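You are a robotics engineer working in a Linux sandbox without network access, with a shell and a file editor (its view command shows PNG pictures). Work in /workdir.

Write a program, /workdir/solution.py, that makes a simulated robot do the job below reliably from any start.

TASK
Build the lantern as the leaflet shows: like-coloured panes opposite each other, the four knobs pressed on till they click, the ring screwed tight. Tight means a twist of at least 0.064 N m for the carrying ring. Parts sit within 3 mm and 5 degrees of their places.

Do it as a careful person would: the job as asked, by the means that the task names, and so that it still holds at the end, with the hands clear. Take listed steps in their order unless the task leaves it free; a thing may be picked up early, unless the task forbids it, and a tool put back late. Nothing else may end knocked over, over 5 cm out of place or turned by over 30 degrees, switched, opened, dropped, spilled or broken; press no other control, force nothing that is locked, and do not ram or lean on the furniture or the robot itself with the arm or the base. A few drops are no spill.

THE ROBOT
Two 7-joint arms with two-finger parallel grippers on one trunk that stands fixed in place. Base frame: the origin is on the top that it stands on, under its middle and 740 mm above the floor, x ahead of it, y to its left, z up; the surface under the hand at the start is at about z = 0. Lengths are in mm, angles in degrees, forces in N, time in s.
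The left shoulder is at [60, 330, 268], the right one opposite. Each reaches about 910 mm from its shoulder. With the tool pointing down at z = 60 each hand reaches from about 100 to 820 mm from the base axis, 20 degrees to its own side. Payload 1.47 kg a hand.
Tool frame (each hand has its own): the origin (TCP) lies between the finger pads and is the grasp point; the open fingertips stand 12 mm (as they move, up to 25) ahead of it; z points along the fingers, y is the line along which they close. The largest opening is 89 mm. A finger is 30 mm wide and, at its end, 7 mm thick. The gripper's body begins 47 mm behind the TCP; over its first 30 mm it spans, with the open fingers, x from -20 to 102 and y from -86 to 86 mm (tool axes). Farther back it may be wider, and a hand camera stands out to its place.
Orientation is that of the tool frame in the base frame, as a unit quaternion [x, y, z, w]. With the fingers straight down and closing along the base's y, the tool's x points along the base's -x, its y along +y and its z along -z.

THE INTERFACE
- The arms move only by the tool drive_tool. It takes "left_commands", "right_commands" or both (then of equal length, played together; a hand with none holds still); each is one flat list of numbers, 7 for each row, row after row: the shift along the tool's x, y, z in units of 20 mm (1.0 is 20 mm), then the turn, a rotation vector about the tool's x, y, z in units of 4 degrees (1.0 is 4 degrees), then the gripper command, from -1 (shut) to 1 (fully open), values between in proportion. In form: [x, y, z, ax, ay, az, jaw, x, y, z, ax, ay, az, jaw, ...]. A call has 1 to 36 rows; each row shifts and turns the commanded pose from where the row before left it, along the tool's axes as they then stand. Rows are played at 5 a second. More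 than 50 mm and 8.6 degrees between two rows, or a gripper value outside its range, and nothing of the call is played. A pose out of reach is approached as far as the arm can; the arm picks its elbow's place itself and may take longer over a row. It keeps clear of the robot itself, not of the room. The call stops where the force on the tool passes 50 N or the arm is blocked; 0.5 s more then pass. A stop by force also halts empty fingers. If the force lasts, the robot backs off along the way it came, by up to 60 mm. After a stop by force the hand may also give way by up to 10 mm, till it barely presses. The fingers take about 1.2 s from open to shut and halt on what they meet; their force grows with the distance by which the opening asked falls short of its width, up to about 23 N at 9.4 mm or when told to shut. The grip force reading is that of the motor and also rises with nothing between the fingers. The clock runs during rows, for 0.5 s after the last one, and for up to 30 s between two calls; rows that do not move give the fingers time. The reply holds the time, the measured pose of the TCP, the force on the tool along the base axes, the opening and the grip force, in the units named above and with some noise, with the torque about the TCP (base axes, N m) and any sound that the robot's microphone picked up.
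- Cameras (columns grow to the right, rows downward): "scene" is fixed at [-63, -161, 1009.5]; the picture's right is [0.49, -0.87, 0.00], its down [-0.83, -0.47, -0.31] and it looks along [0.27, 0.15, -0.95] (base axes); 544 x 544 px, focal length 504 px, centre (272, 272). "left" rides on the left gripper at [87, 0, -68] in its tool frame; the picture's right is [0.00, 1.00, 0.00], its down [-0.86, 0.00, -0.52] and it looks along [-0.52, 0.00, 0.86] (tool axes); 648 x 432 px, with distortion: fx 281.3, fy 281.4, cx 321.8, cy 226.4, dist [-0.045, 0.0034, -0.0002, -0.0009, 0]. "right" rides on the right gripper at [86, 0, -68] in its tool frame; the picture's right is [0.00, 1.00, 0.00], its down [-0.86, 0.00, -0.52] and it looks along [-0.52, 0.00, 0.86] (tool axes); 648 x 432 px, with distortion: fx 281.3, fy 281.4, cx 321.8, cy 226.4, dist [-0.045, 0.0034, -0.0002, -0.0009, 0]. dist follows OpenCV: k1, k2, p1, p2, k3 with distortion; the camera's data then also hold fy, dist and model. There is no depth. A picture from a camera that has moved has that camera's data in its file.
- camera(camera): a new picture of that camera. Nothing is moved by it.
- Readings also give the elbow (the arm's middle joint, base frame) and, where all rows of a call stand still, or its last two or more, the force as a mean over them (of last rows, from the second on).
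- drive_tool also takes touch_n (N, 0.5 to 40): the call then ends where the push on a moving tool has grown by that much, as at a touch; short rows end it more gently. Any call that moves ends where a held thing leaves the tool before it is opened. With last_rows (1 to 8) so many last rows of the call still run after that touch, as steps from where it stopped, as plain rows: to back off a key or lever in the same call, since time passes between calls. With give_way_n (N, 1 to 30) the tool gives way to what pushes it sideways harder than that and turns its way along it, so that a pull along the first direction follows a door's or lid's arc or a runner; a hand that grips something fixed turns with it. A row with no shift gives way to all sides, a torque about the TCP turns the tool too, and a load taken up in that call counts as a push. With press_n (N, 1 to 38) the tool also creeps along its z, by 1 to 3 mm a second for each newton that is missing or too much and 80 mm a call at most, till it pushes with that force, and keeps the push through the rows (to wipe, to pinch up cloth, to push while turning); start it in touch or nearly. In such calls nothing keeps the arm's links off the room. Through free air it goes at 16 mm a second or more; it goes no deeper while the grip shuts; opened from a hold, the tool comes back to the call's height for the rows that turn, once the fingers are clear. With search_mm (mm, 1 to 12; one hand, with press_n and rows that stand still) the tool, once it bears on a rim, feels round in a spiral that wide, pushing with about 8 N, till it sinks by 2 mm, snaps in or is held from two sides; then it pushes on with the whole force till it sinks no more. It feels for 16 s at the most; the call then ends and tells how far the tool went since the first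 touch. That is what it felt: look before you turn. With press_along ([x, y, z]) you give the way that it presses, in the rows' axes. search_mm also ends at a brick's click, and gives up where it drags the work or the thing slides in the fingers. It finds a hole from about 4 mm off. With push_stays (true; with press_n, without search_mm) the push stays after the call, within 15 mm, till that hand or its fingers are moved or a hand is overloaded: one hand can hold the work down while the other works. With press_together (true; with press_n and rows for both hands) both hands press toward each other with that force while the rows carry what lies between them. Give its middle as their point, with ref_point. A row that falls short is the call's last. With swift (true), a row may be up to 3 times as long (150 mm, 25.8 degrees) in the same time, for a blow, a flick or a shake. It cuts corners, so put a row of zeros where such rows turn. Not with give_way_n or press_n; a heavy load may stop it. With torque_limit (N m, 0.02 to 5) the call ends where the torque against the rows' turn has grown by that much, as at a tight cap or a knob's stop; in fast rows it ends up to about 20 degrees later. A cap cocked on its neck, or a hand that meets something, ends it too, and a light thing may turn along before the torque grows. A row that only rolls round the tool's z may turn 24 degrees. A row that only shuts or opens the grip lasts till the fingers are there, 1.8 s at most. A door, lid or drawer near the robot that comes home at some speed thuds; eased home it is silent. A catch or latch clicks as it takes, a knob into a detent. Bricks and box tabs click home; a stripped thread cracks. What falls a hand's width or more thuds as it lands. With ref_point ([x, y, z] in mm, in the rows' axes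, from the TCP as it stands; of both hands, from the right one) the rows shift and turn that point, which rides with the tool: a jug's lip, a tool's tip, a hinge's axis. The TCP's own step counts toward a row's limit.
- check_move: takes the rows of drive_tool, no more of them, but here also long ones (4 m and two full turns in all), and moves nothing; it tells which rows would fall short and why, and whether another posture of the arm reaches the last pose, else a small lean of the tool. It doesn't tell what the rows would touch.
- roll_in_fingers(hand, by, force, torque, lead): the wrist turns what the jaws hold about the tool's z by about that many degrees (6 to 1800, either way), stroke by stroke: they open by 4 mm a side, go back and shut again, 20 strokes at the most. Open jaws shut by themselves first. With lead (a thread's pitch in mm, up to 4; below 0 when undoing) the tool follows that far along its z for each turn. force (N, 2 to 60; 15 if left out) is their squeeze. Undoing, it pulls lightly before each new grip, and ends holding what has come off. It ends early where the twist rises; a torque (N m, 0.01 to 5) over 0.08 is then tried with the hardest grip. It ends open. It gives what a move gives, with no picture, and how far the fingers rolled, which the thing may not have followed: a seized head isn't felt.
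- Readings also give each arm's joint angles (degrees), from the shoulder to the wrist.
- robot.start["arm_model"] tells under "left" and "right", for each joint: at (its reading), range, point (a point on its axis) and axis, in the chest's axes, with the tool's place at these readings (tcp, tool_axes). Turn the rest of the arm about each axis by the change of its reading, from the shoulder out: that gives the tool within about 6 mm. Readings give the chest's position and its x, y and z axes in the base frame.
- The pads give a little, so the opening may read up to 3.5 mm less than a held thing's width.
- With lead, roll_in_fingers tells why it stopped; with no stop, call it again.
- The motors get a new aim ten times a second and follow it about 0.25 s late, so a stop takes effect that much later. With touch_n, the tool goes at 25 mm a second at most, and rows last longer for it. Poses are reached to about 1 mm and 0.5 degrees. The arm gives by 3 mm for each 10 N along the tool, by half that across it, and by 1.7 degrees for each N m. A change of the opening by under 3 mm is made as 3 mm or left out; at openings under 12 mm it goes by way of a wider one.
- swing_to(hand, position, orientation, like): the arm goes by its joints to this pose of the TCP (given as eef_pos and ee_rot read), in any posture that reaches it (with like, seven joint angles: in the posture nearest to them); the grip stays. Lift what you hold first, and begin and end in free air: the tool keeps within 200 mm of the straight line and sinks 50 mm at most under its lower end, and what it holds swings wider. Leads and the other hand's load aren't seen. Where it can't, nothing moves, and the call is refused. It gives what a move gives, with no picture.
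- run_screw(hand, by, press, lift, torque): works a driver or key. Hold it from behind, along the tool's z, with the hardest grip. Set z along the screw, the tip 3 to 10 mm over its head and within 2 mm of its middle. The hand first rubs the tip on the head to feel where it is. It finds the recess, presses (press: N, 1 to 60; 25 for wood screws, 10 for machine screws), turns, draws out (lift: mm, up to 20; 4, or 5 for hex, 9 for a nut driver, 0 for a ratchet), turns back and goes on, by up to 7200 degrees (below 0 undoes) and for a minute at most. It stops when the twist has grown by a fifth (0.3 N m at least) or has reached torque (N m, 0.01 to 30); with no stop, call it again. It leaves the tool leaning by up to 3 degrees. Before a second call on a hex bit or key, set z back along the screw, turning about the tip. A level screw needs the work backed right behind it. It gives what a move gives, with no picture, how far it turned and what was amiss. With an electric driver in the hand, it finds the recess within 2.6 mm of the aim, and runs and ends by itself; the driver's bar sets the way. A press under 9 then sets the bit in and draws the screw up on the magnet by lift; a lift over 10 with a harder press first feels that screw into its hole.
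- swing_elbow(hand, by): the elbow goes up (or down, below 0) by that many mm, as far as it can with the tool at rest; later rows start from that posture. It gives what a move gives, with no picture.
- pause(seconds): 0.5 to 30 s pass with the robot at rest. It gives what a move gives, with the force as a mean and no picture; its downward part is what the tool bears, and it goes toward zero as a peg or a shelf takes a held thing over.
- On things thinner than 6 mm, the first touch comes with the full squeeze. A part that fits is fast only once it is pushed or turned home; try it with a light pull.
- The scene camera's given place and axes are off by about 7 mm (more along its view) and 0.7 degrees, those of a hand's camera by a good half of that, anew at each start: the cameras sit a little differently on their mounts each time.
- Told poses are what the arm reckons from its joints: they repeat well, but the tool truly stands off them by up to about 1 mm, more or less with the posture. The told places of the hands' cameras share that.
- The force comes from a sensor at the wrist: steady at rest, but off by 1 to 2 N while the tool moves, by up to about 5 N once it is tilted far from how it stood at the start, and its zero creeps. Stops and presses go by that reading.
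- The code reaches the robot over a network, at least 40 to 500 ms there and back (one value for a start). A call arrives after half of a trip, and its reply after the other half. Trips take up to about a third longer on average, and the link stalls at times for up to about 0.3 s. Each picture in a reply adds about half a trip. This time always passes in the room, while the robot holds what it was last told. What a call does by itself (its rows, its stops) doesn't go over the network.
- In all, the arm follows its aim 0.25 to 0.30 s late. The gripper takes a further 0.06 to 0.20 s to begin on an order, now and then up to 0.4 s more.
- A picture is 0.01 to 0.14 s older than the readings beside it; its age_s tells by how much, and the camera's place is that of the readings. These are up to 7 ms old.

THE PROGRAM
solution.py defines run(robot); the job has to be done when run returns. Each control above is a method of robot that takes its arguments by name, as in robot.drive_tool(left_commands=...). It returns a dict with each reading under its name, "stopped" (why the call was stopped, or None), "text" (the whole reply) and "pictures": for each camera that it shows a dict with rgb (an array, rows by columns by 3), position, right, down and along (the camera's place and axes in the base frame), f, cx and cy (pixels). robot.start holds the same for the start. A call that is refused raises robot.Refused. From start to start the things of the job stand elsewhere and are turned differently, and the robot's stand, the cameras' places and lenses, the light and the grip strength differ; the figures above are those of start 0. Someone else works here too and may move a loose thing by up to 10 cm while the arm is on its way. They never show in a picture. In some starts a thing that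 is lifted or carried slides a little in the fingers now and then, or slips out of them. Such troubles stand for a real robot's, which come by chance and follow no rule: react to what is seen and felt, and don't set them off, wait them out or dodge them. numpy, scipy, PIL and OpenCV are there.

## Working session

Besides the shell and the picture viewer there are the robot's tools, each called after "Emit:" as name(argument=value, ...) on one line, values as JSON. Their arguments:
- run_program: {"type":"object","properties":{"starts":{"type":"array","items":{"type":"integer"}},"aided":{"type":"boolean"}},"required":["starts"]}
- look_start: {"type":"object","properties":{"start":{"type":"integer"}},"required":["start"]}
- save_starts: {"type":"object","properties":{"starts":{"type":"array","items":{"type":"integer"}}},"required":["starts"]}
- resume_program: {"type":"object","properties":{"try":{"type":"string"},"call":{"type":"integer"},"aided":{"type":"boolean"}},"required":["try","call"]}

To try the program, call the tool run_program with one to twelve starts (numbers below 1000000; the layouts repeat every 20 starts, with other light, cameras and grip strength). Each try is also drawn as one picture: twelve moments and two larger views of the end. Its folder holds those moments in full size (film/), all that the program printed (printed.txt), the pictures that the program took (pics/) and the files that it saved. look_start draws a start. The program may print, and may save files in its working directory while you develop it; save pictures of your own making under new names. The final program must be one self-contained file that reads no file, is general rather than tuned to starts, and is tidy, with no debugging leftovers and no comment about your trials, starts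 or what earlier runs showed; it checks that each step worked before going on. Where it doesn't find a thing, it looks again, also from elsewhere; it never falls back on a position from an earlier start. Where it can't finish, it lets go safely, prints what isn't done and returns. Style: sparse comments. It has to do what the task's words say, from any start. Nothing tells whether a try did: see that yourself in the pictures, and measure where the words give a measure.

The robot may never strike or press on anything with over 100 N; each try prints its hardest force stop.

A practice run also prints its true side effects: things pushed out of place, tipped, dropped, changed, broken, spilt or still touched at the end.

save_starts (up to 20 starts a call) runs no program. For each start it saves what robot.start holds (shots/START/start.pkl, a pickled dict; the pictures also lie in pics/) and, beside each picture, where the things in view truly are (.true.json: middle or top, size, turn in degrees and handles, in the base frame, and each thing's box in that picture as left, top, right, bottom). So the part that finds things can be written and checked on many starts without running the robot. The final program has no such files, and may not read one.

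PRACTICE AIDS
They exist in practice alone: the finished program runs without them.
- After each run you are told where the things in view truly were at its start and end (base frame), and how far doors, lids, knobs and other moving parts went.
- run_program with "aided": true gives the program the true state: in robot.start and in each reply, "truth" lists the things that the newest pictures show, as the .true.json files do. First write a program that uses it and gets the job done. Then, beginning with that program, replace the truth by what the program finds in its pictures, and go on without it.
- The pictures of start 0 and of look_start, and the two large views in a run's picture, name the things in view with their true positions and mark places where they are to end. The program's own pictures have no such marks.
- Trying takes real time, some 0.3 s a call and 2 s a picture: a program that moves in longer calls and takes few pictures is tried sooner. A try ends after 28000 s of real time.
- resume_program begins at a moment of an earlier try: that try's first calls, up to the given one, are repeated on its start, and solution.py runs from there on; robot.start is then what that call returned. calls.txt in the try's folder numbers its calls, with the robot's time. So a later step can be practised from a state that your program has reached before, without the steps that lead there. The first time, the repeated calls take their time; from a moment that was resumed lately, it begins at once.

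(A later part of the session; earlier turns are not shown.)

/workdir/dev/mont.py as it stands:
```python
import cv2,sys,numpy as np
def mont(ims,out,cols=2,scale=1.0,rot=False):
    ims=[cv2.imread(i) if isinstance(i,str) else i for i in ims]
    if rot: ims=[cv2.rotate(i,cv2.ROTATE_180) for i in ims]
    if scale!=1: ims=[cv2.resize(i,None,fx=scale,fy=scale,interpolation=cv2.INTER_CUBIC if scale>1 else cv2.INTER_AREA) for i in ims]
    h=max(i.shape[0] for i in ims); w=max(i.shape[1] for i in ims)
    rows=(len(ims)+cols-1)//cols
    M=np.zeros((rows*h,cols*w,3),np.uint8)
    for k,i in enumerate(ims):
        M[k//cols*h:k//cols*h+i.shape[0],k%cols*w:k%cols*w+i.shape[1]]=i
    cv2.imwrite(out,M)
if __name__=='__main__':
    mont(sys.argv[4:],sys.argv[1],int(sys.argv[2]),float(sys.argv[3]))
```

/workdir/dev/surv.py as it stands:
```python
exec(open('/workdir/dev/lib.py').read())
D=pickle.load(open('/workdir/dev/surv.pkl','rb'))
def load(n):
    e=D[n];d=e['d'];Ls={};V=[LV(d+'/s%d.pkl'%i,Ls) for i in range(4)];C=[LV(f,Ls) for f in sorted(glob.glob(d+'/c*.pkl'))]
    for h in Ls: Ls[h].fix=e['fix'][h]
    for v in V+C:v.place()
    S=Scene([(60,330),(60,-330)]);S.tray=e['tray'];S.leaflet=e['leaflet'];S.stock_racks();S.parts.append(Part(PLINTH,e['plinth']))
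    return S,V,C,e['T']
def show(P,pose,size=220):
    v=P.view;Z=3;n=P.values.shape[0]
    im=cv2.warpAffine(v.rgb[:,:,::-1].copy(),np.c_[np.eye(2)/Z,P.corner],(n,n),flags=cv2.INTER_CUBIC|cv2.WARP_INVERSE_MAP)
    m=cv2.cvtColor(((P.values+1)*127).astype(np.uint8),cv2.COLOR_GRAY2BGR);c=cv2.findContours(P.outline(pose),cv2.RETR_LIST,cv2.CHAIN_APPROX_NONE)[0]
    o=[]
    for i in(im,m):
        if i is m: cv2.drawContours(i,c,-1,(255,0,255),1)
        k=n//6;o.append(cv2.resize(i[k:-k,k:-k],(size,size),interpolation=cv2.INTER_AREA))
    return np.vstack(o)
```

```bash
cd /workdir; cat src/p9*; cat dev/dbg.py 
```

```text
# ---------------------------------------------------------------- the job

PITCH = 1
TIGHT = 0.095


class Seat:
    """A place in the plinth's frame, and the part that has been put there."""

    def __init__(self, kind, pose, red=False):
        self.kind, self.pose, self.red = kind, pose, red
        self.part, self.fast, self.misses, self.turned = None, False, 0, 0

    @property
    def filled(self):
        return self.part is not None and self.part.state == 'fitted'

    @property
    def done(self):
        return self.filled and (self.fast or self.kind not in (KNOB, RING))


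def lantern_seats():
    return ([Seat(BURNER, shift(z=PLINTH_HEIGHT))]
            + [Seat(POST, shift(43 * i, 43 * j, 22)) for i, j in CORNERS]
            + [Seat(PANE, turn(z=yaw) @ shift(0, 43, PLINTH_HEIGHT), yaw % 180 > 0) for yaw in (90, 270, 0, 180)]
            + [Seat(ROOF, shift(z=132.5))]
            + [Seat(KNOB, shift(43 * i, 43 * j, 138)) for i, j in CORNERS]
            + [Seat(RING, shift(z=193))])


class Job(Porter):
    """Builds the lantern, one step after the other."""

    def __init__(self, robot):
        super().__init__(robot)
        self.refused = robot.Refused
        self.seats, self.tidied = lantern_seats(), []

    # ---- the plinth and the room around it

    def choose_site(self):
        """A place on the tray for the lantern, square to it and as far from the small parts as can be."""
        scene = self.scene
        small = scene.small_parts()
        stuck = [part for part in small if not any(self.routes_to(part, any_grasps(part), 1))]
        yaw = 90 * round(heading((inverse(scene.tray) @ self.plinth.pose)[:3, 0]) / 90)

        def cost(site):
            gaps = [(block(site, 64, 0, 99).distance(part.middle) - part.kind.half.max(), part in stuck) for part in small]
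            return (((site[0, 3] - 300) / 25) ** 2 + (site[1, 3] / 90) ** 2 + apart(site, self.plinth.pose) / 150
                    + sum((1 + 9 * hard) * (3 * (gap < 10) + 2 * ramp(gap, 70, 10)) for gap, hard in gaps))

        def works(site):
            posts = [box for seat in self.seats if seat.kind is POST for box in Part(POST, site @ seat.pose).boxes()]
            grasps = [upright_grasps(pane)[0].tool for pane in scene.of(PANE)]
            return (block(site, 64, 0, 99).distance(moved(scene.tray, (*PEGS[0], 20))) > 10
                    and room_along(grasps, cloud_of(22), posts) > 3)

        sites = [scene.tray @ flat(x, y, FELT, yaw) for x in span(-40, 40, 10) for y in span(-60, 70, 10)]
        return next(filter(works, sorted(sites, key=cost)))

    def on_site(self, part):
        points = moved(part.pose, part.kind.points)
        return clearance(points, np.full(len(points), 8), Part(LANTERN, self.site).boxes()) < 0

    def tidy(self, stage):
        """Takes up a small part that lies on the site, or that could not be taken once the lantern stands."""
        for part in self.scene.small_parts():
            if not part.handy:
                later, grasps = self.scene.later(part.kind, self.site), chain(fitting_grasps(part), any_grasps(part))
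                part.handy = not self.on_site(part) and any(pick_routes(later, self.hands, part, grasps, 1.1))
                log('TIDY', part.kind.name, part.middle) if not part.handy else None  #D
                if not part.handy and len(self.shunned) < 4 and self.pick_anyhow(part):
                    return
        self.tidied.append(stage)

    def plan(self):
        self.site = self.choose_site()
        log('SITE', ps(self.site), 'plinth', ps(self.plinth.pose))  #D

    def carry_ways(self, tool, held):
        """Low ways on which the plinth can be carried to its site."""
        end = min((self.site @ turn(z=yaw) @ inverse(held) for yaw in range(0, 360, 90)),
                  key=lambda pose: length(rotation_between(tool, pose)))
        for height in (12, 26, 48, 80, 125):
            first = raised(tool, FELT + height - moved(tool @ held, PLINTH.points)[:, 2].min())
            last = raised(end, height)
            turned, shifted = shift(*(first - last)[:3, 3]) @ last, shift(*(last - first)[:3, 3]) @ first
            for way in ([first, last], [first, shifted, last], [first, turned, last]):
                poses = [pose for a, b in zip(way, way[1:]) for pose in along(a, b, 10)]
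                if room_along(poses, cloud_of(42, PLINTH, held), self.scene.obstacles([self.plinth]), 3) >= 3:
                    yield way + [end]

    def set_plinth(self):
        scene, plinth = self.scene, self.plinth
        if plinth.state == 'lost':
            self.search(plinth)
        if plinth.state == 'lost':
            raise Failed('the plinth is not found')
        if any(map(self.on_site, scene.small_parts())):
            self.site, self.tidied = None, []
            raise Failed('the site is not free')

        def carries(route):
            way = next(self.carry_ways(route.goal, route.grasp.held), None)
            poses = way and [pose for a, b in zip([route.top] + way, way) for pose in along(a, b, 60)]
            return way and follow(route.hand, route.joints, poses, scene.in_arms_way(route.hand)) is not None

        hand = self.loaded() or self.grab(plinth, filter(carries, self.routes_to(plinth, upright_grasps(plinth), 8)), plinth)
        way = next((way for way in self.carry_ways(hand.aim, hand.held) if hand.can_go(*way)), None)
        if way is None:
            self.set_down(hand)
            raise Failed('the plinth cannot be carried to its site')
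        for pose in way[:-1]:
            hand.way_out = [raised(pose, 50), raised(pose, 150)]
            self.move(hand, pose, step=4 if pose is way[0] else 10, twist=3)
        self.set_down(hand)
        pose = self.sight(hand.look('plinth_down'), plinth, plinth.pose)
        if pose is None or apart(pose, self.site) > 10:
            plinth.lose(plinth.pose)
            raise Failed('the plinth is not on its site')
        self.site = plinth.pose = flat(*pose[:2, 3], FELT, heading(pose[:3, 0]))
        plinth.state = 'fitted'

    def set_down(self, hand):
        """Lowers the plinth until what is under it bears it, and lets go."""
        hand.go(raised(hand.aim, -4 - (hand.aim @ hand.held)[2, 3]), step=3, touch_n=9)
        hand.way_out = [raised(hand.aim, 55), raised(hand.aim, 170)]
        self.let_go(hand, 58, 'loose')

    # ---- fitting parts

    def can_fit(self, hand, held, seat):
        return any(seat_routes(self.scene, hand, seat.kind, held, self.plinth.pose @ seat.pose))

    def fetch(self, seat):
        """Picks up a part for a seat, or one that has to be laid down handier first."""
        kind, known = seat.kind, {}

        def suitable(*states):
            return [part for part in self.scene.of(kind, *states) if part.red == seat.red]

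        def fits(route):
            key = route.hand, tuple(np.round(route.grasp.held[:3].ravel() * 3))
            if key not in known:
                known[key] = self.can_fit(route.hand, route.grasp.held, seat)
            return known[key]

        def routes(part):
            return self.routes_to(part, fitting_grasps(part), 6, fits)

        parts = suitable('loose', 'racked')
        options = [(route.cost - 3 * part.inspected, index) for index, part in enumerate(parts) for route in islice(routes(part), 1)]
        if options:
            part = parts[min(options)[1]]
            return self.pick(part, routes(part), seat) if part.inspected or kind not in SMALL else self.inspect(part)
        if kind in SMALL and any(self.pick_anyhow(part) for part in sorted(parts, key=lambda part: not part.inspected)):
            return
        for part in parts:
            if kind in SMALL and not part.inspected:
                return self.inspect(part)
        for part in suitable('lost')[:1]:
            self.search(part)
        raise Failed(f'no {kind.name} can be taken')

    def put_down(self, hand):
        """Lays a small part down for a hand that can fit it."""
        seat = next(seat for seat in self.seats if not seat.done)
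        takers = self.hands
        if seat.kind is hand.part.kind and self.plinth.state == 'fitted':
            model = Part(seat.kind, seat.kind.pose((0, 0, 0), 0, seat.kind.lying[0]))
            held = next(fitting_grasps(model)).held
            takers = [taker for taker in sorted(self.hands, key=lambda other: other is not hand) if self.can_fit(taker, held, seat)][:1]
        self.lay_down(hand, takers)

    def mount(self, seat):
        """Fits the part in the hand to its seat."""
        hand, fit = self.loaded(), FITS[seat.kind]
        part = hand.part
        seat.misses += 1
        if part.kind in SMALL and seat.misses % 2 == 0:
            hand.bound_for = None
        routes = seat_routes(self.scene, hand, part.kind, hand.held, self.plinth.pose @ seat.pose)
        route = self.approach(easiest(routes, 12, self.shunned))
        place = seat.pose @ turn(z=heading((inverse(self.plinth.pose @ seat.pose) @ route.goal @ hand.held)[:3, 0]))
        view = hand.look('over_' + part.kind.name)
        if part.kind in (BURNER, POST, ROOF):
            self.sight_load(hand, view)
        else:  #D
            tlog(view, Part(part.kind, view.tool @ hand.held, state='held'))  #D
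        self.sight_lantern(hand, view)
        goal = self.plinth.pose @ place @ inverse(hand.held)
        near = raised(goal, fit.hover)
        self.move(hand, near)
        hand.way_out.insert(0, near)
        hand.heard = ''
        self.lower(hand, goal, fit)
        seat.part, seat.fast, seat.turned = part, 'snap' in hand.heard and part.kind is KNOB, 0
        self.let_go(hand, fit.release, 'fitted')
        part.pose = self.plinth.pose @ place
        if part.kind not in (KNOB, RING):
            self.confirm(hand, part)
        else:  #D
            tlog(hand.look('done_' + part.kind.name), part)  #D

    def click(self, seat):
        """Presses a knob home with the shut fingers."""
        knob = seat.part
        route = self.approach(easiest(press_routes(self.scene, self.hands, knob), 1, self.shunned))
        hand = route.hand
        if route.goal[2, 2] < -0.9:
            self.sight_lantern(hand, hand.look('press'))
        goal = knob.pose @ inverse(route.grasp.held)
        hand.way_out.insert(0, raised(goal, 16))
        self.move(hand, hand.way_out[0])
        rest = hand.force
        hand.go(raised(goal, -8), step=2, touch_n=4)
        log('  tip at %.1f' % (hand.pose[2, 3] - goal[2, 3]))  #D
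        if not hand.stopped:
            knob.lose(knob.pose)
            raise Failed('the knob is not on its pin')
        before, hand.heard = hand.pose[2, 3], ''
        for force in (25, 32, 38):
            if not hand.heard:
                self.press(hand, force, rest)
        if 'snap' not in hand.heard:
            self.move(hand, raised(goal, 6), step=4)
            hand.go(raised(goal, -8), step=2, touch_n=4)
            log('  tip now at %.1f' % (hand.pose[2, 3] - goal[2, 3]))  #D
            if not hand.stopped or hand.pose[2, 3] > max(before - 1.2, goal[2, 3] - 1.5):
                raise Failed('the knob does not click')
        seat.fast = True
        self.move(hand, hand.way_out[0], step=8)
        hand.way_out.pop(0)

    def stroke(self, hand, rest, most):
        """Turns the ring, in small steps where it resists; gives the angle and whether it is tight."""
        start, angle, careful, twists = hand.aim, 0, 0, [0]
        while angle < (most + 20 if careful else most - 3):
            if careful:
                hand.go(hand.aim @ turn(z=1.2), wait=2)
                careful -= 1
                twists.append(hand.torque[2] - rest)
                if twists[-1] > 1.5 * TIGHT or min(twists[-2:]) > TIGHT:
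                    return angle, True
            else:
                step = min(60, most - angle)
                hand.go(hand.aim @ shift(z=PITCH * step / 400) @ turn(z=step), twist=10, torque_limit=0.05)
                careful = 30 if hand.stopped else 0
            angle = (rotation_between(start, hand.aim)[2] + 90) % 360 - 90
        return angle, False

    def screw(self, seat):
        """Turns the ring down by its hoop, stroke by stroke, until it is tight."""
        ring = seat.part
        route = self.approach(self.routes_to(ring, [grasp._replace(opening=46) for grasp in upright_grasps(ring)], 4))
        hand, ring.pose = route.hand, route.grasp.tool @ route.grasp.held
        view = hand.look('ring')
        self.sight_lantern(hand, view)
        tlog(view, ring)  #D
        self.reach(route, ring)
        for _ in range(20):
            if hand.roll > 60:
                for _ in range(2):
                    self.move(hand, hand.aim @ turn(z=-90), twist=22)
            hand.drive(hand.still(3))
            rest = hand.torque[2]
            hand.grip(0)
            if hand.opening < 3:
                hand.grip(46)
                ring.lose(ring.pose)
                raise Failed('the ring is not on its thread')
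            angle, tight = self.stroke(hand, rest, min(180, 95 - hand.roll))
            seat.turned += angle
            ring.pose = ring.pose @ shift(z=-PITCH * angle / 360) @ turn(z=-angle)
            hand.grip(46)
            log('  turned %.0f' % seat.turned, tight, 'roll %.0f' % hand.roll)  #D
            if tight:
                tlog(hand.look('tight'), ring)  #D
                seat.fast = seat.turned > 3 * 360
                break
        if not seat.fast:
            raise Failed('the ring does not go down on its thread')

    # ---- the order of the steps

    def next_step(self):
        """The first thing that remains to be done, with its arguments; None once the lantern is built."""
        hand = self.loaded()
        seat = next((seat for seat in self.seats if not seat.done), None)
        if not self.surveyed:
            return self.survey,
        if hand and hand.part is self.plinth:
            return self.set_plinth,
        if hand:
            return (self.mount, hand.bound_for) if hand.bound_for else (self.put_down, hand)
        if seat is None:
            return None
        for part in self.scene.parts:
            if part.state == 'lost' and not part.sought:
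                return self.search, part
        if self.site is None:
            return self.plan,
        stage = seat.kind if self.plinth.state == 'fitted' else PLINTH
        if stage not in self.tidied + [POST, KNOB, RING]:
            return self.tidy, stage
        if stage is PLINTH:
            return self.set_plinth,
        if not seat.filled:
            return self.fetch, seat
        return self.click if seat.kind is KNOB else self.screw, seat

    def progress(self):
        return self.surveyed + (self.surveyed and self.plinth.state == 'fitted') + sum(seat.done for seat in self.seats)

    def build(self):
        """Takes the steps until the lantern stands or too many of them have led nowhere."""
        best, steps, failures, trouble = 0, 0, 0, 'the steps lead nowhere'
        while step := self.next_step():
            if steps > 45 or failures > 12:
                raise Failed(trouble)
            steps, self.route = steps + 1, None
            log('STEP', step[0].__name__, *[getattr(getattr(a, 'kind', a), 'name', '') for a in step[1:]], '@%.0f' % self.hands[0].reply['time'])  #D
            try:
                step[0](*step[1:])
            except (Failed, self.refused) as error:
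                log('FAILED', error)  #D
                failures, trouble = failures + 1, error
                self.shunned += [self.route] * bool(self.route)
            if self.progress() > best:
                best, steps, failures, self.shunned = self.progress(), 0, 0, []

    def finish(self):
        """Puts down what is still held and takes the hands away."""
        for _ in range(3):
            with suppress(Failed, self.refused):
                hand = self.loaded()
                if hand and hand.part is self.plinth:
                    self.set_down(hand)
                elif hand and hand.part.kind in SMALL:
                    self.lay_down(hand, [])
                elif hand:
                    self.put_back(hand)
                for hand in self.hands:
                    self.park(hand)

    def undone(self):
        return ', '.join(dict.fromkeys(seat.kind.name for seat in self.seats if not seat.done))


def run(robot):
    job = Job(robot)
    try:
        job.build()
    except Failed as error:
        print(f'Not done: {job.undone()} ({error}).')
    finally:
        job.finish()
import pickle, time
np.set_printoptions(suppress=True,linewidth=170,precision=1)
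LOG=open('log.txt','w');NPIC=[0];SCENE=[None]
def log(*a): print(*a,file=LOG,flush=True)
def ps(p): return '(%.1f %.1f %.1f | yaw %.1f tilt %.1f dir %.0f)'%(*p[:3,3],heading(p[:3,0]),tilt(p),heading(p[:3,2]))
def note(h,o):
    r=h.reply;ex=[l.split('; the commanded pose')[0].replace('the force on the tool changed by as much as was asked','touch') for l in r['text'].split('\n') if not l.startswith(('left_','right_','chest','time','left joints','right joints'))]
    log('  %5.1f'%r['time'],h.name[0],h.pose[:3,3],'e',h.pose[:3,3]-h.aim[:3,3],'F',h.force,'Tz',h.torque[2],'op',h.opening,{k:v for k,v in o.items() if k!='press_along'} or '',*ex)
def keep(h,r,v,tag):
    NPIC[0]+=1;n='%03d_%s'%(NPIC[0],tag);r=dict(r);r['state']={k:x for k,x in h.reply.items() if k not in('pictures','text','truth')}
    r['fix']=h.lens.fix.copy();r['felt']=h.lens.felt.copy();r['held']=h.held;S=SCENE[0];r['scene']=dict(tray=S.tray,leaflet=S.leaflet,parts=[(p.kind.name,p.pose,p.state,p.leaning,p.red) for p in S.parts]);r['offset']=np.median(h.lens.offsets,0);v.truth=r.get('truth');v.name=n
    pickle.dump(r,open(n+'.pkl','wb'));log('  pic',n)
def tlog(vs,p):
    vs=vs if isinstance(vs,list) else [vs];k={'ring':'carrying'}.get(p.kind.name,p.kind.name)
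    T=[t for v in vs for t in (getattr(v,'truth',None) or []) if k in t['name']];s='  %s %s%s at %s tilt %.0f dir %.0f'%(p.state,p.kind.name,' LEAN'*bool(p.leaning),p.middle,tilt(p.pose),heading(p.pose[:3,2]))
    if T:
        t=min(T,key=lambda t:length(p.middle-t['centre']));s+=' TRUE d %s tilt %s yaw %s'%(p.middle-t['centre'],t.get('tilt'),t['yaw'])
    log(s)
```

```bash
cd /workdir; ls runs | tail -14; for s in 67 68; do echo == $s; grep -n "STEP\|FAILED" runs/018_start$s/log.txt | tail -30 | cut -c1-150; done
```

```text
016_start47
017_start42
018_start60
018_start61
018_start62
018_start63
018_start64
018_start65
018_start66
018_start67
018_start68
018_start69
018_start70
018_start71
== 67
862:STEP mount knob @1111
882:STEP click knob @1111
893:STEP fetch ring @1111
905:STEP fetch ring @1111
924:STEP mount ring @1111
933:FAILED the lantern is not seen where it stood
934:STEP mount ring @1111
940:FAILED the lantern is not seen where it stood
941:STEP put_down right @1111
942:FAILED no hand can get there
943:STEP put_down right @1111
944:FAILED no hand can get there
945:STEP put_down right @1111
946:FAILED no hand can get there
947:STEP put_down right @1111
948:FAILED no hand can get there
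949:STEP put_down right @1111
950:FAILED no hand can get there
951:STEP put_down right @1111
952:FAILED no hand can get there
953:STEP put_down right @1111
954:FAILED no hand can get there
955:STEP put_down right @1111
956:FAILED no hand can get there
957:STEP put_down right @1111
958:FAILED no hand can get there
959:STEP put_down right @1111
960:FAILED no hand can get there
961:STEP put_down right @1111
962:FAILED no hand can get there
== 68
625:STEP mount knob @1009
643:STEP click knob @1036
654:STEP fetch knob @1056
663:STEP fetch knob @1068
683:STEP mount knob @1076
702:FAILED no hand can get there
703:STEP mount knob @1076
720:FAILED no hand can get there
721:STEP put_down right @1076
722:FAILED no hand can get there
723:STEP put_down right @1076
724:FAILED no hand can get there
725:STEP put_down right @1076
726:FAILED no hand can get there
727:STEP put_down right @1076
728:FAILED no hand can get there
729:STEP put_down right @1076
730:FAILED no hand can get there
731:STEP put_down right @1076
732:FAILED no hand can get there
733:STEP put_down right @1076
734:FAILED no hand can get there
735:STEP put_down right @1076
736:FAILED no hand can get there
737:STEP put_down right @1076
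738:FAILED no hand can get there
739:STEP put_down right @1076
740:FAILED no hand can get there
741:STEP put_down right @1076
742:FAILED no hand can get there
```

```bash
cd /workdir; sed -n 893,945p runs/018_start67/log.txt | cut -c1-260; echo; sed -n 654,724p runs/018_start68/log.txt | cut -c1-260
```

```text
STEP fetch ring @1111
 route right cost 1.0 (407.6 187.0 99.8 | yaw 180.0 tilt 172.0 dir 180) [  53.   37.    0.   58.    6.   89. -127.]
  1226.0 r [350.5  67.6 304.4] e [-0.4  0.1 -0.1] F [-1.7 -2.5  2.3] Tz -0.44 op 0.0 
  1228.3 r [408.1 187.1 264.3] e [0.5 0.1 0.8] F [ 1.2 -0.5  1.2] Tz -0.01 op 0.0 {'swing': [53.0, 37.0, 0.0, 58.0, 6.0, 89.0, -127.0]}
  1231.0 r [407.8 187.2 263.8] e [0.2 0.2 0.3] F [ 0.8 -0.6  0.7] Tz -0.03 op 88.8 
  1233.4 r [407.6 187.2  99.6] e [-0.   0.2 -0.2] F [ 0.6 -0.6  0.7] Tz -0.02 op 88.8 
  pic 092_view
 route right cost 1.3 (400.3 179.7 99.8 | yaw 90.0 tilt 172.0 dir 90) [ 55.  22.   0.  84.   5.  67. -37.]
  1238.0 r [400.6 180.1  98.9] e [ 0.3  0.4 -0.9] F [1.1 0.  0.5] Tz 0.02 op 88.8 
  pic 093_view
  ident ring [399.7 187.3  18.3] 9 tilt 99.0 dir -73) lean False 668/694 fill 0.90 con 1.57
  loose ring at [399.7 187.3  18.3] tilt 99 dir -73 TRUE d [-0.3 -0.7  0.3] tilt 99 yaw 17.0
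STEP fetch ring @1111
 route right cost 2.3 (401.4 181.6 37.4 | yaw -73.1 tilt 180.0 dir 107) [ 56.  29.   0.  70.   0.  81. 129.]
  1243.3 r [399.9 179.5 263.3] e [-0.4 -0.2 -0.2] F [0.7 0.2 0.6] Tz 0.01 op 88.8 
  1247.8 r [401.7 181.7 275.4] e [0.3 0.1 0.1] F [1.2 0.  0.3] Tz 0.0 op 88.8 {'swing': [56.0, 29.0, 0.0, 70.0, 0.0, 81.0, 129.0]}
  1250.4 r [401.6 181.6 275.4] e [ 0.2 -0.   0.1] F [ 1.3 -0.1  0.4] Tz 0.0 op 47.7 
  1253.0 r [401.7 181.7  88. ] e [0.3 0.1 0.6] F [ 1.1 -0.2  0.5] Tz 0.0 op 47.7 
  pic 094_grab_ring
  sight ring (392.5 210.7 22.1 | yaw 17.0 tilt 99.0 dir -73) fill 0.98 con 1.69
  loose ring at [399.4 187.9  18.3] tilt 99 dir -73 TRUE d [-0.6 -0.1  0.3] tilt 99 yaw 17.0
  1254.9 r [401.  182.9  86.9] e [-0.1  0.6 -0.5] F [ 1.2 -0.2  0.6] Tz 0.0 op 47.7 
  1256.2 r [400.8 182.   69.8] e [-0.3 -0.3 -0.1] F [ 1.3 -0.3  0.4] Tz 0.01 op 47.7 
  1259.0 r [401.  182.4  37.2] e [-0.1  0.1 -0.2] F [ 1.1 -0.4  0.5] Tz 0.0 op 47.7 {'touch_n': 5}
  1260.7 r [401.1 182.5  37.4] e [-0.   0.2  0. ] F [ 1.6 -0.2  0.7] Tz -0.01 op 34.0 
  1261.9 r [401.1 182.5  37.4] e [-0.   0.2  0. ] F [1.5 0.  0.7] Tz -0.01 op 34.0 
  1263.6 r [400.7 182.4  57.7] e [-0.4  0.1  0.3] F [ 1.2  0.  -0.1] Tz 0.0 op 34.0 
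  1265.2 r [401.  182.4  87.6] e [-0.1  0.1  0.2] F [ 1.3 -0.2 -0.1] Tz 0.0 op 34.0 
  pic 095_held_ring
  load ring [-0.7 -0.1  0.9] [-0.5  0.   0. ] q 0.96
  held ring at [399.3 188.5  67.4] tilt 98 dir -73 TRUE d [-0.7  0.5 -0.6] tilt 99 yaw 17.0
STEP mount ring @1111
 route right cost 3.4 (309.1 14.3 232.6 | yaw -46.8 tilt 81.5 dir 133) [  17.   13.    1.  125.   77.  113. -138.]
  1269.5 r [401.9 181.3 275.3] e [ 0.5 -0.3 -0. ] F [ 1.2 -0.3  0.2] Tz -0.01 op 34.0 
  1273.3 r [289.7 -77.8 500.8] e [-0.2  0.2  0.2] F [ 0.7 -0.3  0.4] Tz 0.05 op 34.0 {'swing': [20.0, -30.0, -0.0, 109.0, 39.0, 97.0, -5.0]}
  1277.1 r [309.   14.7 323.5] e [-0.1  0.4 -0.1] F [-0.2 -2.2  1.2] Tz -0.24 op 34.0 {'swing': [17.0, 13.0, 1.0, 125.0, 77.0, 113.0, -138.0]}
  1279.1 r [308.6  14.5 266.7] e [-0.5  0.2  0.1] F [-0.2 -2.2  1. ] Tz -0.24 op 34.0 
  pic 096_over_ring
  held ring at [294.8  29.7 263.9] tilt 0 dir -148 TRUE d [-0.2  0.7 -0.1] tilt 1 yaw -137.0
  lantern [0. 0. 0.] 0.0 matched 0.00 6
FAILED the lantern is not seen where it stood
STEP mount ring @1111
 route right cost 1.2 (314.7 23.4 232.6 | yaw -16.8 tilt 81.5 dir 163) [  24.   34.    2.   92.   64.  132. -132.]
  1283.5 r [315.1  23.  265.2] e [ 0.4 -0.4 -1.4] F [-1.3 -3.1  1.7] Tz -0.5 op 34.0 
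  pic 097_over_ring
  held ring at [295.4  29.  262.1] tilt 0 dir 56 TRUE d [-0.6 -0.   0.1] tilt 1 yaw -107.0
  lantern [0. 0. 0.] 0.0 matched 0.00 6
FAILED the lantern is not seen where it stood
STEP put_down right @1111
FAILED no hand can get there
STEP put_down right @1111
FAILED no hand can get there
STEP put_down right @1111

STEP fetch knob @1056
 route left cost 7.9 (230.4 -265.2 162.2 | yaw -135.0 tilt 149.0 dir -135) [ 64.  20.   1.  92.  33.  62. -84.]
  1060.0 l [332.8 -98.1 304. ] e [ 0.2 -0.   0.3] F [-2.5  1.2  0.4] Tz 0.35 op 0.0 
  1062.4 l [ 230.6 -265.4  267.9] e [ 0.2 -0.2  0.2] F [-0.5  1.   0.2] Tz 0.06 op 0.0 {'swing': [64.0, 20.0, 1.0, 92.0, 33.0, 62.0, -84.0]}
  1065.8 l [ 230.4 -265.4  267.8] e [ 0.  -0.2  0.1] F [-1.1  0.8  0.5] Tz 0.08 op 88.8 
  1068.2 l [ 231.1 -265.5  162.4] e [ 0.7 -0.3  0.2] F [-1.2  0.8  0.7] Tz 0.08 op 88.8 
  pic 070_view
  ident knob [ 202.  -292.1   20. ] 9 tilt 87.0 dir -28) lean False 343/356 fill 1.00 con 1.74
  loose knob at [ 202.  -292.1   20. ] tilt 87 dir -28 TRUE d [-2.   0.9  0. ] tilt 87 yaw 76.0
STEP fetch knob @1068
 route right cost 9.1 (208.2 -295.4 39.2 | yaw -28.1 tilt 180.0 dir 152) [ 73. -45. -28. 142. 160. -81. -97.]
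  1072.7 l [ 229.9 -264.3  267.3] e [-0.5  0.9 -0.4] F [-0.7  0.4  0.2] Tz 0.03 op 88.8 
  1075.9 l [249.8 540.3 400.3] e [-0.2  0.3  0.3] F [-0.3  0.1  0.3] Tz -0.02 op 88.8 {'swing': [-17.0, -38.0, -19.0, 120.0, -11.0, 97.0, -153.0]}
  1081.0 r [ 208.5 -295.4  276.5] e [ 0.3 -0.  -0.4] F [-0.4 -0.2 -0.1] Tz 0.0 op 88.8 {'swing': [73.0, -45.0, -28.0, 142.0, 160.0, -81.0, -97.0]}
  1084.1 r [ 208.4 -295.5  276.8] e [ 0.2 -0.1 -0.1] F [-0.6 -0.2  0. ] Tz 0.01 op 27.2 
  1087.0 r [ 207.9 -295.9   89.3] e [-0.3 -0.5  0.1] F [-0.6 -0.1  0.1] Tz 0.01 op 27.2 
  pic 071_grab_knob
  sight knob (191.1 -287.1 19.3 | yaw 63.5 tilt 87.0 dir -26) fill 1.00 con 1.73
  loose knob at [ 202.7 -292.9   20. ] tilt 87 dir -26 TRUE d [-1.3  0.1 -0. ] tilt 87 yaw 76.0
  1089.8 r [ 208.5 -295.1   89.5] e [-0.5  0.9  0.3] F [-0.6 -0.2  0.1] Tz 0.01 op 27.2 
  1091.4 r [ 209.2 -295.4   72. ] e [0.2 0.6 0.3] F [-0.6  0.   0.4] Tz 0.02 op 27.2 
  1094.9 r [ 209.3 -295.4   39.1] e [ 0.3  0.6 -0.1] F [-0.5  0.   0.1] Tz 0.01 op 27.2 {'touch_n': 5}
  1097.0 r [ 209.2 -295.4   39.1] e [ 0.2  0.6 -0.1] F [-0.5  0.   0.2] Tz 0.01 op 15.5 
  1098.4 r [ 209.2 -295.4   39.1] e [ 0.2  0.6 -0.1] F [-0.5 -0.2  0.1] Tz 0.01 op 15.5 
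  1100.5 r [ 209.2 -295.1   59.5] e [0.2 0.9 0.3] F [-0.8  0.1 -0.2] Tz 0.0 op 15.5 
  1102.3 r [ 209.  -295.7   89.7] e [0.  0.3 0.5] F [-0.5  0.  -0.4] Tz 0.0 op 15.5 
  pic 072_held_knob
  load knob [ 1.1 -0.1 -1. ] [ 2.8 -0.   0. ] q 0.90
  held knob at [ 204.  -292.9   70.8] tilt 90 dir -27 TRUE d [-0.   0.1 -0.2] tilt 87 yaw 76.0
STEP mount knob @1076
 route right cost 3.3 (315.8 -0.0 168.9 | yaw -74.0 tilt 90.2 dir -74) [ 77.  41.  -2.  77. -50. 139. 137.]
  1106.1 r [ 207.4 -295.9  276.5] e [-0.8 -0.5 -0.4] F [-0.6  0.  -0.4] Tz 0.0 op 15.5 
   refused [ 77.  41.  -2.  77. -50. 139. 137.] it found no way there; nothing moved
   refused [ 75.  -3. -15. 110.  55.  29.  20.] it found no way there; nothing moved
  1110.3 r [486.2 -71.5 435.5] e [0.3 0.1 0.2] F [-0.1 -0.4 -0.4] Tz 0.03 op 15.5 {'swing': [74.0, -24.0, -22.0, 126.0, 107.0, -26.0, -38.0]}
   refused [ 75.  -3. -15. 110.  55.  29.  20.] it found no way there; nothing moved
 route right cost 3.6 (320.7 0.7 168.9 | yaw -89.0 tilt 90.2 dir -89) [ 72.  52.  -2.  58. -46. 151. 136.]
   refused [ 72.  52.  -2.  58. -46. 151. 136.] it found no way there; nothing moved
   refused [ 73.  14. -12.  92.  31.  63.  49.] it found no way there; nothing moved
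   refused [ 73.  -5. -16. 109.  69.  19.   5.] it found no way there; nothing moved
 route right cost 4.1 (311.3 -2.0 168.9 | yaw -59.0 tilt 90.2 dir -59) [ 82.  30.  -2.  94. -55. 129. 137.]
   refused [ 82.  30.  -2.  94. -55. 129. 137.] it found no way there; nothing moved
   refused [ 78.   3. -11. 110.  26.  51.  49.] it found no way there; nothing moved
   refused [ 76. -10. -16. 118.  67.  13.   5.] it found no way there; nothing moved
 route right cost 4.2 (325.5 0.2 168.9 | yaw -104.0 tilt 90.2 dir -104) [ 70.  68. -18.  33. -42. 162. 123.]
   refused [ 70.  68. -18.  33. -42. 162. 123.] it found no way there; nothing moved
   refused [ 72.  22. -19.  79.  33.  68.  42.] it found no way there; nothing moved
   refused [ 73.  -1. -20. 102.  70.  21.   2.] it found no way there; nothing moved
FAILED no hand can get there
STEP mount knob @1076
 route right cost 2.8 (315.8 -0.0 168.9 | yaw -74.0 tilt 90.2 dir -74) [ 77.  41.  -2.  77. -50. 139. 137.]
   refused [ 77.  41.  -2.  77. -50. 139. 137.] it found no way there; nothing moved
   refused [ 75.   8. -11. 102.  29.  57.  49.] it found no way there; nothing moved
   refused [ 74.  -8. -16. 114.  68.  16.   5.] it found no way there; nothing moved
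 route right cost 3.6 (311.3 -2.0 168.9 | yaw -59.0 tilt 90.2 dir -59) [ 82.  30.  -2.  94. -55. 129. 137.]
   refused [ 82.  30.  -2.  94. -55. 129. 137.] it found no way there; nothing moved
   refused [ 78.   3. -11. 110.  26.  51.  49.] it found no way there; nothing moved
   refused [ 76. -10. -16. 118.  67.  13.   5.] it found no way there; nothing moved
 route right cost 13.1 (320.7 0.7 168.9 | yaw -89.0 tilt 90.2 dir -89) [ 72.  52.  -2.  58. -46. 151. 136.]
   refused [ 72.  52.  -2.  58. -46. 151. 136.] it found no way there; nothing moved
   refused [ 73.  14. -12.  92.  31.  63.  49.] it found no way there; nothing moved
   refused [ 73.  -5. -16. 109.  69.  19.   5.] it found no way there; nothing moved
 route right cost 13.9 (325.5 0.2 168.9 | yaw -104.0 tilt 90.2 dir -104) [ 70.  68. -18.  33. -42. 162. 123.]
   refused [ 70.  68. -18.  33. -42. 162. 123.] it found no way there; nothing moved
   refused [ 72.  22. -19.  79.  33.  68.  42.] it found no way there; nothing moved
   refused [ 73.  -1. -20. 102.  70.  21.   2.] it found no way there; nothing moved
FAILED no hand can get there
STEP put_down right @1076
FAILED no hand can get there
STEP put_down right @1076
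FAILED no hand can get there
```

```bash
cd /workdir; for s in 60 61 62 63 64 66 71; do echo == $s; ls runs/018_start$s | head -30 | tr '\n' ' '; tail -3 runs/018_start$s/log.txt | cut -c1-200; cat runs/018_start$s/printed.txt | tail -5; done
```

```text
== 60
001_fingers.pkl 002_fingers.pkl 003_fingers.pkl 004_fingers.pkl 005_sweep.pkl 006_sweep.pkl 007_sweep.pkl 008_sweep.pkl 009_sweep.pkl 010_sweep.pkl 011_sweep.pkl 012_sweep.pkl 013_sweep.pkl 014_sweep.pkl 015_sweep.pkl 016_sweep.pkl 017_view.pkl 018_view.pkl 019_view.pkl 020_view.pkl 021_view.pkl 022_view.pkl log.txt pics printed.txt solution.py   loose ring at [326.8 167.7  18.3] tilt 99 dir -179 TRUE d [-0.2  0.7  0.3] tilt 99 yaw -89.0
tray (281.0 96.1 0.0 | yaw 0.0 tilt 0.0 dir -112) leaflet (468.0 164.1 0.0 | yaw 0.7 tilt 0.0 dir 79)
STEP plan @88
== 61
001_fingers.pkl 002_fingers.pkl 003_fingers.pkl 004_fingers.pkl 005_sweep.pkl 006_sweep.pkl 007_sweep.pkl 008_sweep.pkl 009_sweep.pkl 010_sweep.pkl 011_sweep.pkl 012_sweep.pkl 013_sweep.pkl 014_sweep.pkl 015_sweep.pkl 016_sweep.pkl 017_view.pkl 018_view.pkl 019_view.pkl 020_view.pkl 021_view.pkl 022_view.pkl log.txt pics printed.txt solution.py   redness 0.07266433
  ident burner [398.  159.7  28. ] 91.5 tilt 0.0 dir 0) lean False 1185/1190 fill 0.98 con 1.78
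  ident knob [345.  292.8  20. ] 7 tilt 87.0 dir 161) lean False 307/308 fill 0.90 con 1.14
== 62
001_fingers.pkl 002_fingers.pkl 003_fingers.pkl 004_fingers.pkl 005_sweep.pkl 006_sweep.pkl 007_sweep.pkl 008_sweep.pkl 009_sweep.pkl 010_sweep.pkl 011_sweep.pkl 012_sweep.pkl 013_sweep.pkl 014_sweep.pkl 015_sweep.pkl 016_sweep.pkl 017_view.pkl 018_view.pkl 019_view.pkl 020_view.pkl 021_view.pkl 022_view.pkl log.txt pics printed.txt solution.py   ident knob [251.5 -87.3  20. ] 4 tilt 87.0 dir -13) lean False 333/335 fill 0.94 con 1.72
  ident knob [418.2 120.6  10.5]  tilt 134.0 dir 153) lean False 308/313 fill 0.94 con 1.27
  ident ring [407.6 127.4  14.4] 3 tilt 74.7 dir 147) lean True 607/686 fill 0.95 con 1.45
== 63
001_fingers.pkl 002_fingers.pkl 003_fingers.pkl 004_fingers.pkl 005_sweep.pkl 006_sweep.pkl 007_sweep.pkl 008_sweep.pkl 009_sweep.pkl 010_sweep.pkl 011_sweep.pkl 012_sweep.pkl 013_sweep.pkl 014_sweep.pkl 015_sweep.pkl 016_sweep.pkl 017_view.pkl 018_view.pkl 019_view.pkl log.txt pics printed.txt solution.py    70.8 r [192.7 -72.1 194. ] e [ 0.1 -0.1  0. ] F [0.4 0.  0.5] Tz 0.01 op 88.7 
   73.9 r [ 249.4 -540.7  400.5] e [-0.6 -0.7  0.5] F [0.1 0.1 0.2] Tz -0.01 op 88.7 {'swing': [-17.0, -38.0, -19.0, 120.0, -11.0, 97.0, -153.0]}
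   77.1 l [193.3 -71.1 193.5] e [ 0.4  0.5 -0.5] F [0.3 0.1 0.1] Tz 0.0 op 88.7 {'swing': [68.0, -4.0, -0.0, 127.0, 9.0, 60.0, -116.0]}
== 64
001_fingers.pkl 002_fingers.pkl 003_fingers.pkl 004_fingers.pkl 005_sweep.pkl 006_sweep.pkl 007_sweep.pkl 008_sweep.pkl 009_sweep.pkl 010_sweep.pkl 011_sweep.pkl 012_sweep.pkl 013_sweep.pkl 014_sweep.pkl 015_sweep.pkl 016_sweep.pkl 017_view.pkl 018_view.pkl 019_view.pkl 020_view.pkl 021_view.pkl 022_view.pkl log.txt pics printed.txt solution.py   loose ring LEAN at [452.1 268.   15. ] tilt 112 dir -75 TRUE d [0.1 1.  0. ] tilt 110 yaw 37.0
tray (335.6 94.0 0.0 | yaw 1.8 tilt 0.0 dir 141) leaflet (509.1 154.5 0.0 | yaw 3.7 tilt 0.0 dir 106)
STEP plan @96
== 66
001_fingers.pkl 002_fingers.pkl 003_fingers.pkl 004_fingers.pkl 005_sweep.pkl 006_sweep.pkl 007_sweep.pkl 008_sweep.pkl 009_sweep.pkl 010_sweep.pkl 011_sweep.pkl 012_sweep.pkl 013_sweep.pkl 014_sweep.pkl 015_sweep.pkl 016_sweep.pkl 017_view.pkl 018_view.pkl 019_view.pkl 020_view.pkl 021_view.pkl 022_view.pkl log.txt pics printed.txt solution.py   loose ring at [466.2 293.8   6.3] tilt 99 dir -77 TRUE d [ 0.2 -0.2  0.3] tilt 99 yaw 12.0
tray (330.6 96.5 -0.0 | yaw -0.0 tilt 0.0 dir 94) leaflet (514.6 59.2 0.0 | yaw 0.4 tilt 0.0 dir 79)
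STEP plan @85
== 71
001_fingers.pkl 002_fingers.pkl 003_fingers.pkl 004_fingers.pkl 005_sweep.pkl 006_sweep.pkl 007_sweep.pkl 008_sweep.pkl 009_sweep.pkl 010_sweep.pkl 011_sweep.pkl 012_sweep.pkl 013_sweep.pkl 014_sweep.pkl 015_sweep.pkl 016_sweep.pkl 017_view.pkl 018_view.pkl 019_view.pkl 020_view.pkl 021_view.pkl 022_view.pkl log.txt pics printed.txt solution.py   redness -0.06161641
  ident burner [323.  153.7  28. ] 94.8 tilt 0.0 dir 0) lean False 1369/1370 fill 0.98 con 1.85
  ident knob [422.9 -32.6  20. ] 9 tilt 87.0 dir -23) lean False 364/369 fill 0.94 con 1.06
```

```bash
cd /workdir; cat dev/lib.py; cat dev/mock.py; cat dev/mk39.py; cat dev/rep.py; grep -h -c refused runs/01[2-8]_*/log.txt | tr '\n' ' '
```

```text
import pickle,glob,sys,time,re,os
sys.path.insert(0,'/workdir/dev')
from mont import mont
for _f in sorted(glob.glob('/workdir/src/p*.py')): exec(compile(open(_f).read(),_f,'exec'))
VERB=[0]
def tlog(*a): pass
def log(*a):
    if VERB[0]: print(*a)
np.set_printoptions(suppress=True,linewidth=170,precision=2)
def LV(n,lenses):
    r=pickle.load(open(n if n.endswith('.pkl') else '/workdir/runs/'+n+'.pkl','rb'));h,c=list(r['pictures'].items())[0]
    st=r['state'];v=View(c,lenses.setdefault(h,Lens()),np.array(st[h+'_eef_pos']),st[h+'_opening']);v.truth=r.get('truth');v.hand=h;v.state=st;v.name=n;return v
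def draw(v,X,s=2,box=None,col=(255,0,255),m=12,size=None):
    uv=v.project(np.asarray(X)[:,:3]);im=v.rgb[:,:,::-1]
    if box is None: box=(0,0,im.shape[1],im.shape[0])
    if box=='auto':
        lo=np.clip(uv.min(0)-m,0,[640,424]).astype(int);hi=np.maximum((uv.max(0)+m).astype(int),lo+8);box=(*lo,*hi)
    im=np.ascontiguousarray(im[box[1]:box[3],box[0]:box[2]])
    if size: s=size/max(im.shape[:2])
    im=cv2.resize(im,None,fx=s,fy=s,interpolation=cv2.INTER_CUBIC)
    for u in ((uv-box[:2]+.5)*s-.5).clip(-99,3000): cv2.circle(im,(int(u[0]*16),int(u[1]*16)),12,col,-1,cv2.LINE_AA,4)
    return im
def cut(v,o,a,b,ar,br,s=10,step=5,gamma=.8):
    i=np.arange(ar[0],ar[1],1/s);j=np.arange(br[1],br[0],-1/s)
    X=np.array(o,float)+i[None,:,None]*np.array(a,float)+j[:,None,None]*np.array(b,float)
    uv=v.project(X).astype(np.float32)
    im=cv2.remap(v.rgb[:,:,::-1].copy(),uv[...,0],uv[...,1],cv2.INTER_CUBIC)
    im=(255*(im/255.)**gamma).astype(np.uint8);ov=im.copy()
    for x in range(-(-ar[0]//step)*step,ar[1],step):
        X=int((x-ar[0])*s);cv2.line(ov,(X,0),(X,im.shape[0]),(255,255,0),1);cv2.putText(im,str(x),(X+2,12),0,.38,(0,255,255),1)
    for y in range(-(-br[0]//step)*step,br[1],step):
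        Y=int((br[1]-y)*s);cv2.line(ov,(0,Y),(im.shape[1],Y),(255,255,0),1);cv2.putText(im,str(y),(2,Y-2),0,.38,(0,255,255),1)
    return cv2.addWeighted(im,.75,ov,.25,0)
def TT(v,k): return [t for t in v.truth if k in t['name']]
def tpose(t): return flat(*t['centre'][:2],t['foot_top_z'][0],t['yaw'])
def ps(p): return '(%.1f %.1f %.1f | yaw %.1f tilt %.1f dir %.0f)'%(*p[:3,3],heading(p[:3,0]),tilt(p),heading(p[:3,2]))
def RV(run,n):
    f=glob.glob('/workdir/runs/%s/%03d_*.pkl'%(run,n))[0];r=pickle.load(open(f,'rb'));h,c=list(r['pictures'].items())[0];st=r['state']
    L=Lens();L.fix=r['fix'];L.offsets=[r['offset']]*9;L.felt=r.get('felt',L.felt);v=View(c,L,np.array(st[h+'_eef_pos']),st[h+'_opening']);v.truth=r.get('truth');v.hand=h;v.state=st;v.name=f;v.held=r.get('held');v.scene=r.get('scene');return v
KINDS={k.name:k for k in (KNOB,RING,BURNER,POST,PANE,ROOF,PLINTH)}
def SC(v):
    S=Scene([(60,330),(60,-330)]);S.tray=v.scene['tray'];S.leaflet=v.scene['leaflet']
    for k,p,s,l,r in v.scene['parts']: S.parts.append(Part(KINDS[k],p,state=s));S.parts[-1].leaning=l;S.parts[-1].red=r
    return S
# dry run of the planning on the surveyed layouts: python3 dev/mock.py [-v] n...
exec(open('/workdir/dev/surv.py').read())
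SCENE=[None];KN={k.name:k for k in SMALL};OUT=[]
def log(*a):
    s=' '.join(map(str,a))
    if VERB[0]: print(s)
    if s.startswith(('FAILED','SITE','TIDY')): OUT.append(s[:60])
class MH(Hand):
    def go(s,pose,step=30,twist=8,wait=0,**o):
        for p in along(s.aim,pose,50)[1:]:
            j=s.arm.solve(p,s.joints,14)
            if len(j): s.joints=j[0]
            else: OUT.append('IK? '+s.name+ps(p))
        s.aim=s.pose=pose;s.stopped='touch' if o.get('touch_n')==4 else None
    def drive(s,rows,**o): s.heard='snap'
    def can_go(s,*p): return True
    def grip(s,w): s.opening=w if w else s.expect
    def swing(s,pose,j): s.aim=s.pose=pose;s.joints=j;s.swings+=1;return True
    def look(s,tag=''):
        class V: origin=moved(s.pose,CAMERA[:3,3]);tool=s.pose
        return V
    swings=0;expect=0
Hand=MH
class MJ(Job):
    def survey(s):
        S,V,C,T=load(s.n)
        for k,p,l in pickle.load(open('/workdir/dev/found.pkl','rb'))[s.n]:
            S.parts.append(Part(KN[k],p));S.parts[-1].leaning=l
        s.scene.tray,s.scene.leaflet,s.scene.parts=S.tray,S.leaflet,S.parts
        for p in S.of(PANE)[:2]: p.red=True
        s.plinth=S.of(PLINTH)[0];s.surveyed=True
    def inspect(s,p): s.views_of(p.middle,2);p.inspected=True
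    def sight(s,v,part,pose): return s.site if part is s.plinth and s.carried else pose
    carried=False
    def set_down(s,h): Job.set_down(s,h);s.carried=True
    def sight_load(s,*a): pass
    sight_lantern=confirm=sight_load
    def reach(s,route,part):
        route.hand.expect=route.grasp.width
        if part.kind in SMALL and part.state!='fitted': OUT.append('%s%s%.0f'%(route.hand.name[0].upper(),part.kind.name[0],route.cost))
        return Job.reach(s,route,part)
    def lower(s,h,goal,fit): h.go(goal);h.heard='';OUT.append('>') if h.part.kind in SMALL else None
    def lay_down(s,h,t):
        p=h.part;up=p.upright;Job.lay_down(s,h,t);m=p.middle;k=p.kind;sl,ht=(0,k.half[2]) if up else k.lying
        p.pose=k.pose((*m[:2],s.scene.level(m)+ht),heading(p.pose[:3,2]),sl);OUT.append('(%.0f,%.0f)'%tuple(m[:2]))
    def stroke(s,h,r,m): h.go(h.aim@turn(z=m/2));h.go(h.aim@turn(z=m/2));return m,s.seats[-1].turned>1500
    def search(s,p): p.sought=True
if __name__=='__main__':
  a=sys.argv[1:]
  if '-v' in a: VERB[0]=1;a.remove('-v')
  for n in [int(x) for x in a] or sorted(D):
    class RB:
        start=pickle.load(open('/workdir/shots/%d/start.pkl'%(n%20),'rb'))
        class Refused(Exception): pass
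    J=MJ(RB);J.n=n;OUT.clear();t0=time.time()
    try: J.build();r='OK'
    except Failed as e: r='FAIL %s: %s'%(e,J.undone())
    J.finish()
    print(n,r,'%.0fs'%(time.time()-t0),'swings',sum(h.swings for h in J.hands),' '.join(OUT)[:900],flush=True)
exec(open('/workdir/dev/mock.py').read().split("if __name__")[0])
def mk(n):
    class RB:
        start=pickle.load(open('/workdir/shots/%d/start.pkl'%(n%20),'rb'))
        class Refused(Exception): pass
    J=MJ(RB);J.n=n;J.survey();return J
def rep(f,*pairs):
    f='/workdir/src/%s.py'%f;s=open(f).read()
    for a,b in zip(pairs[::2],pairs[1::2]):
        assert s.count(a)==1,(f,s.count(a),a)
        s=s.replace(a,b)
    open(f,'w').write(s)
def between(f,a,b,new):
    f='/workdir/src/%s.py'%f;s=open(f).read();i=s.index(a);j=s.index(b,i) if b else len(s)
    open(f,'w').write(s[:i]+new+s[j:])
0 0 1 0 0 0 0 0 0 0 0 0 0 0 0 0 0 159 0 2 24 156 0 0 
```

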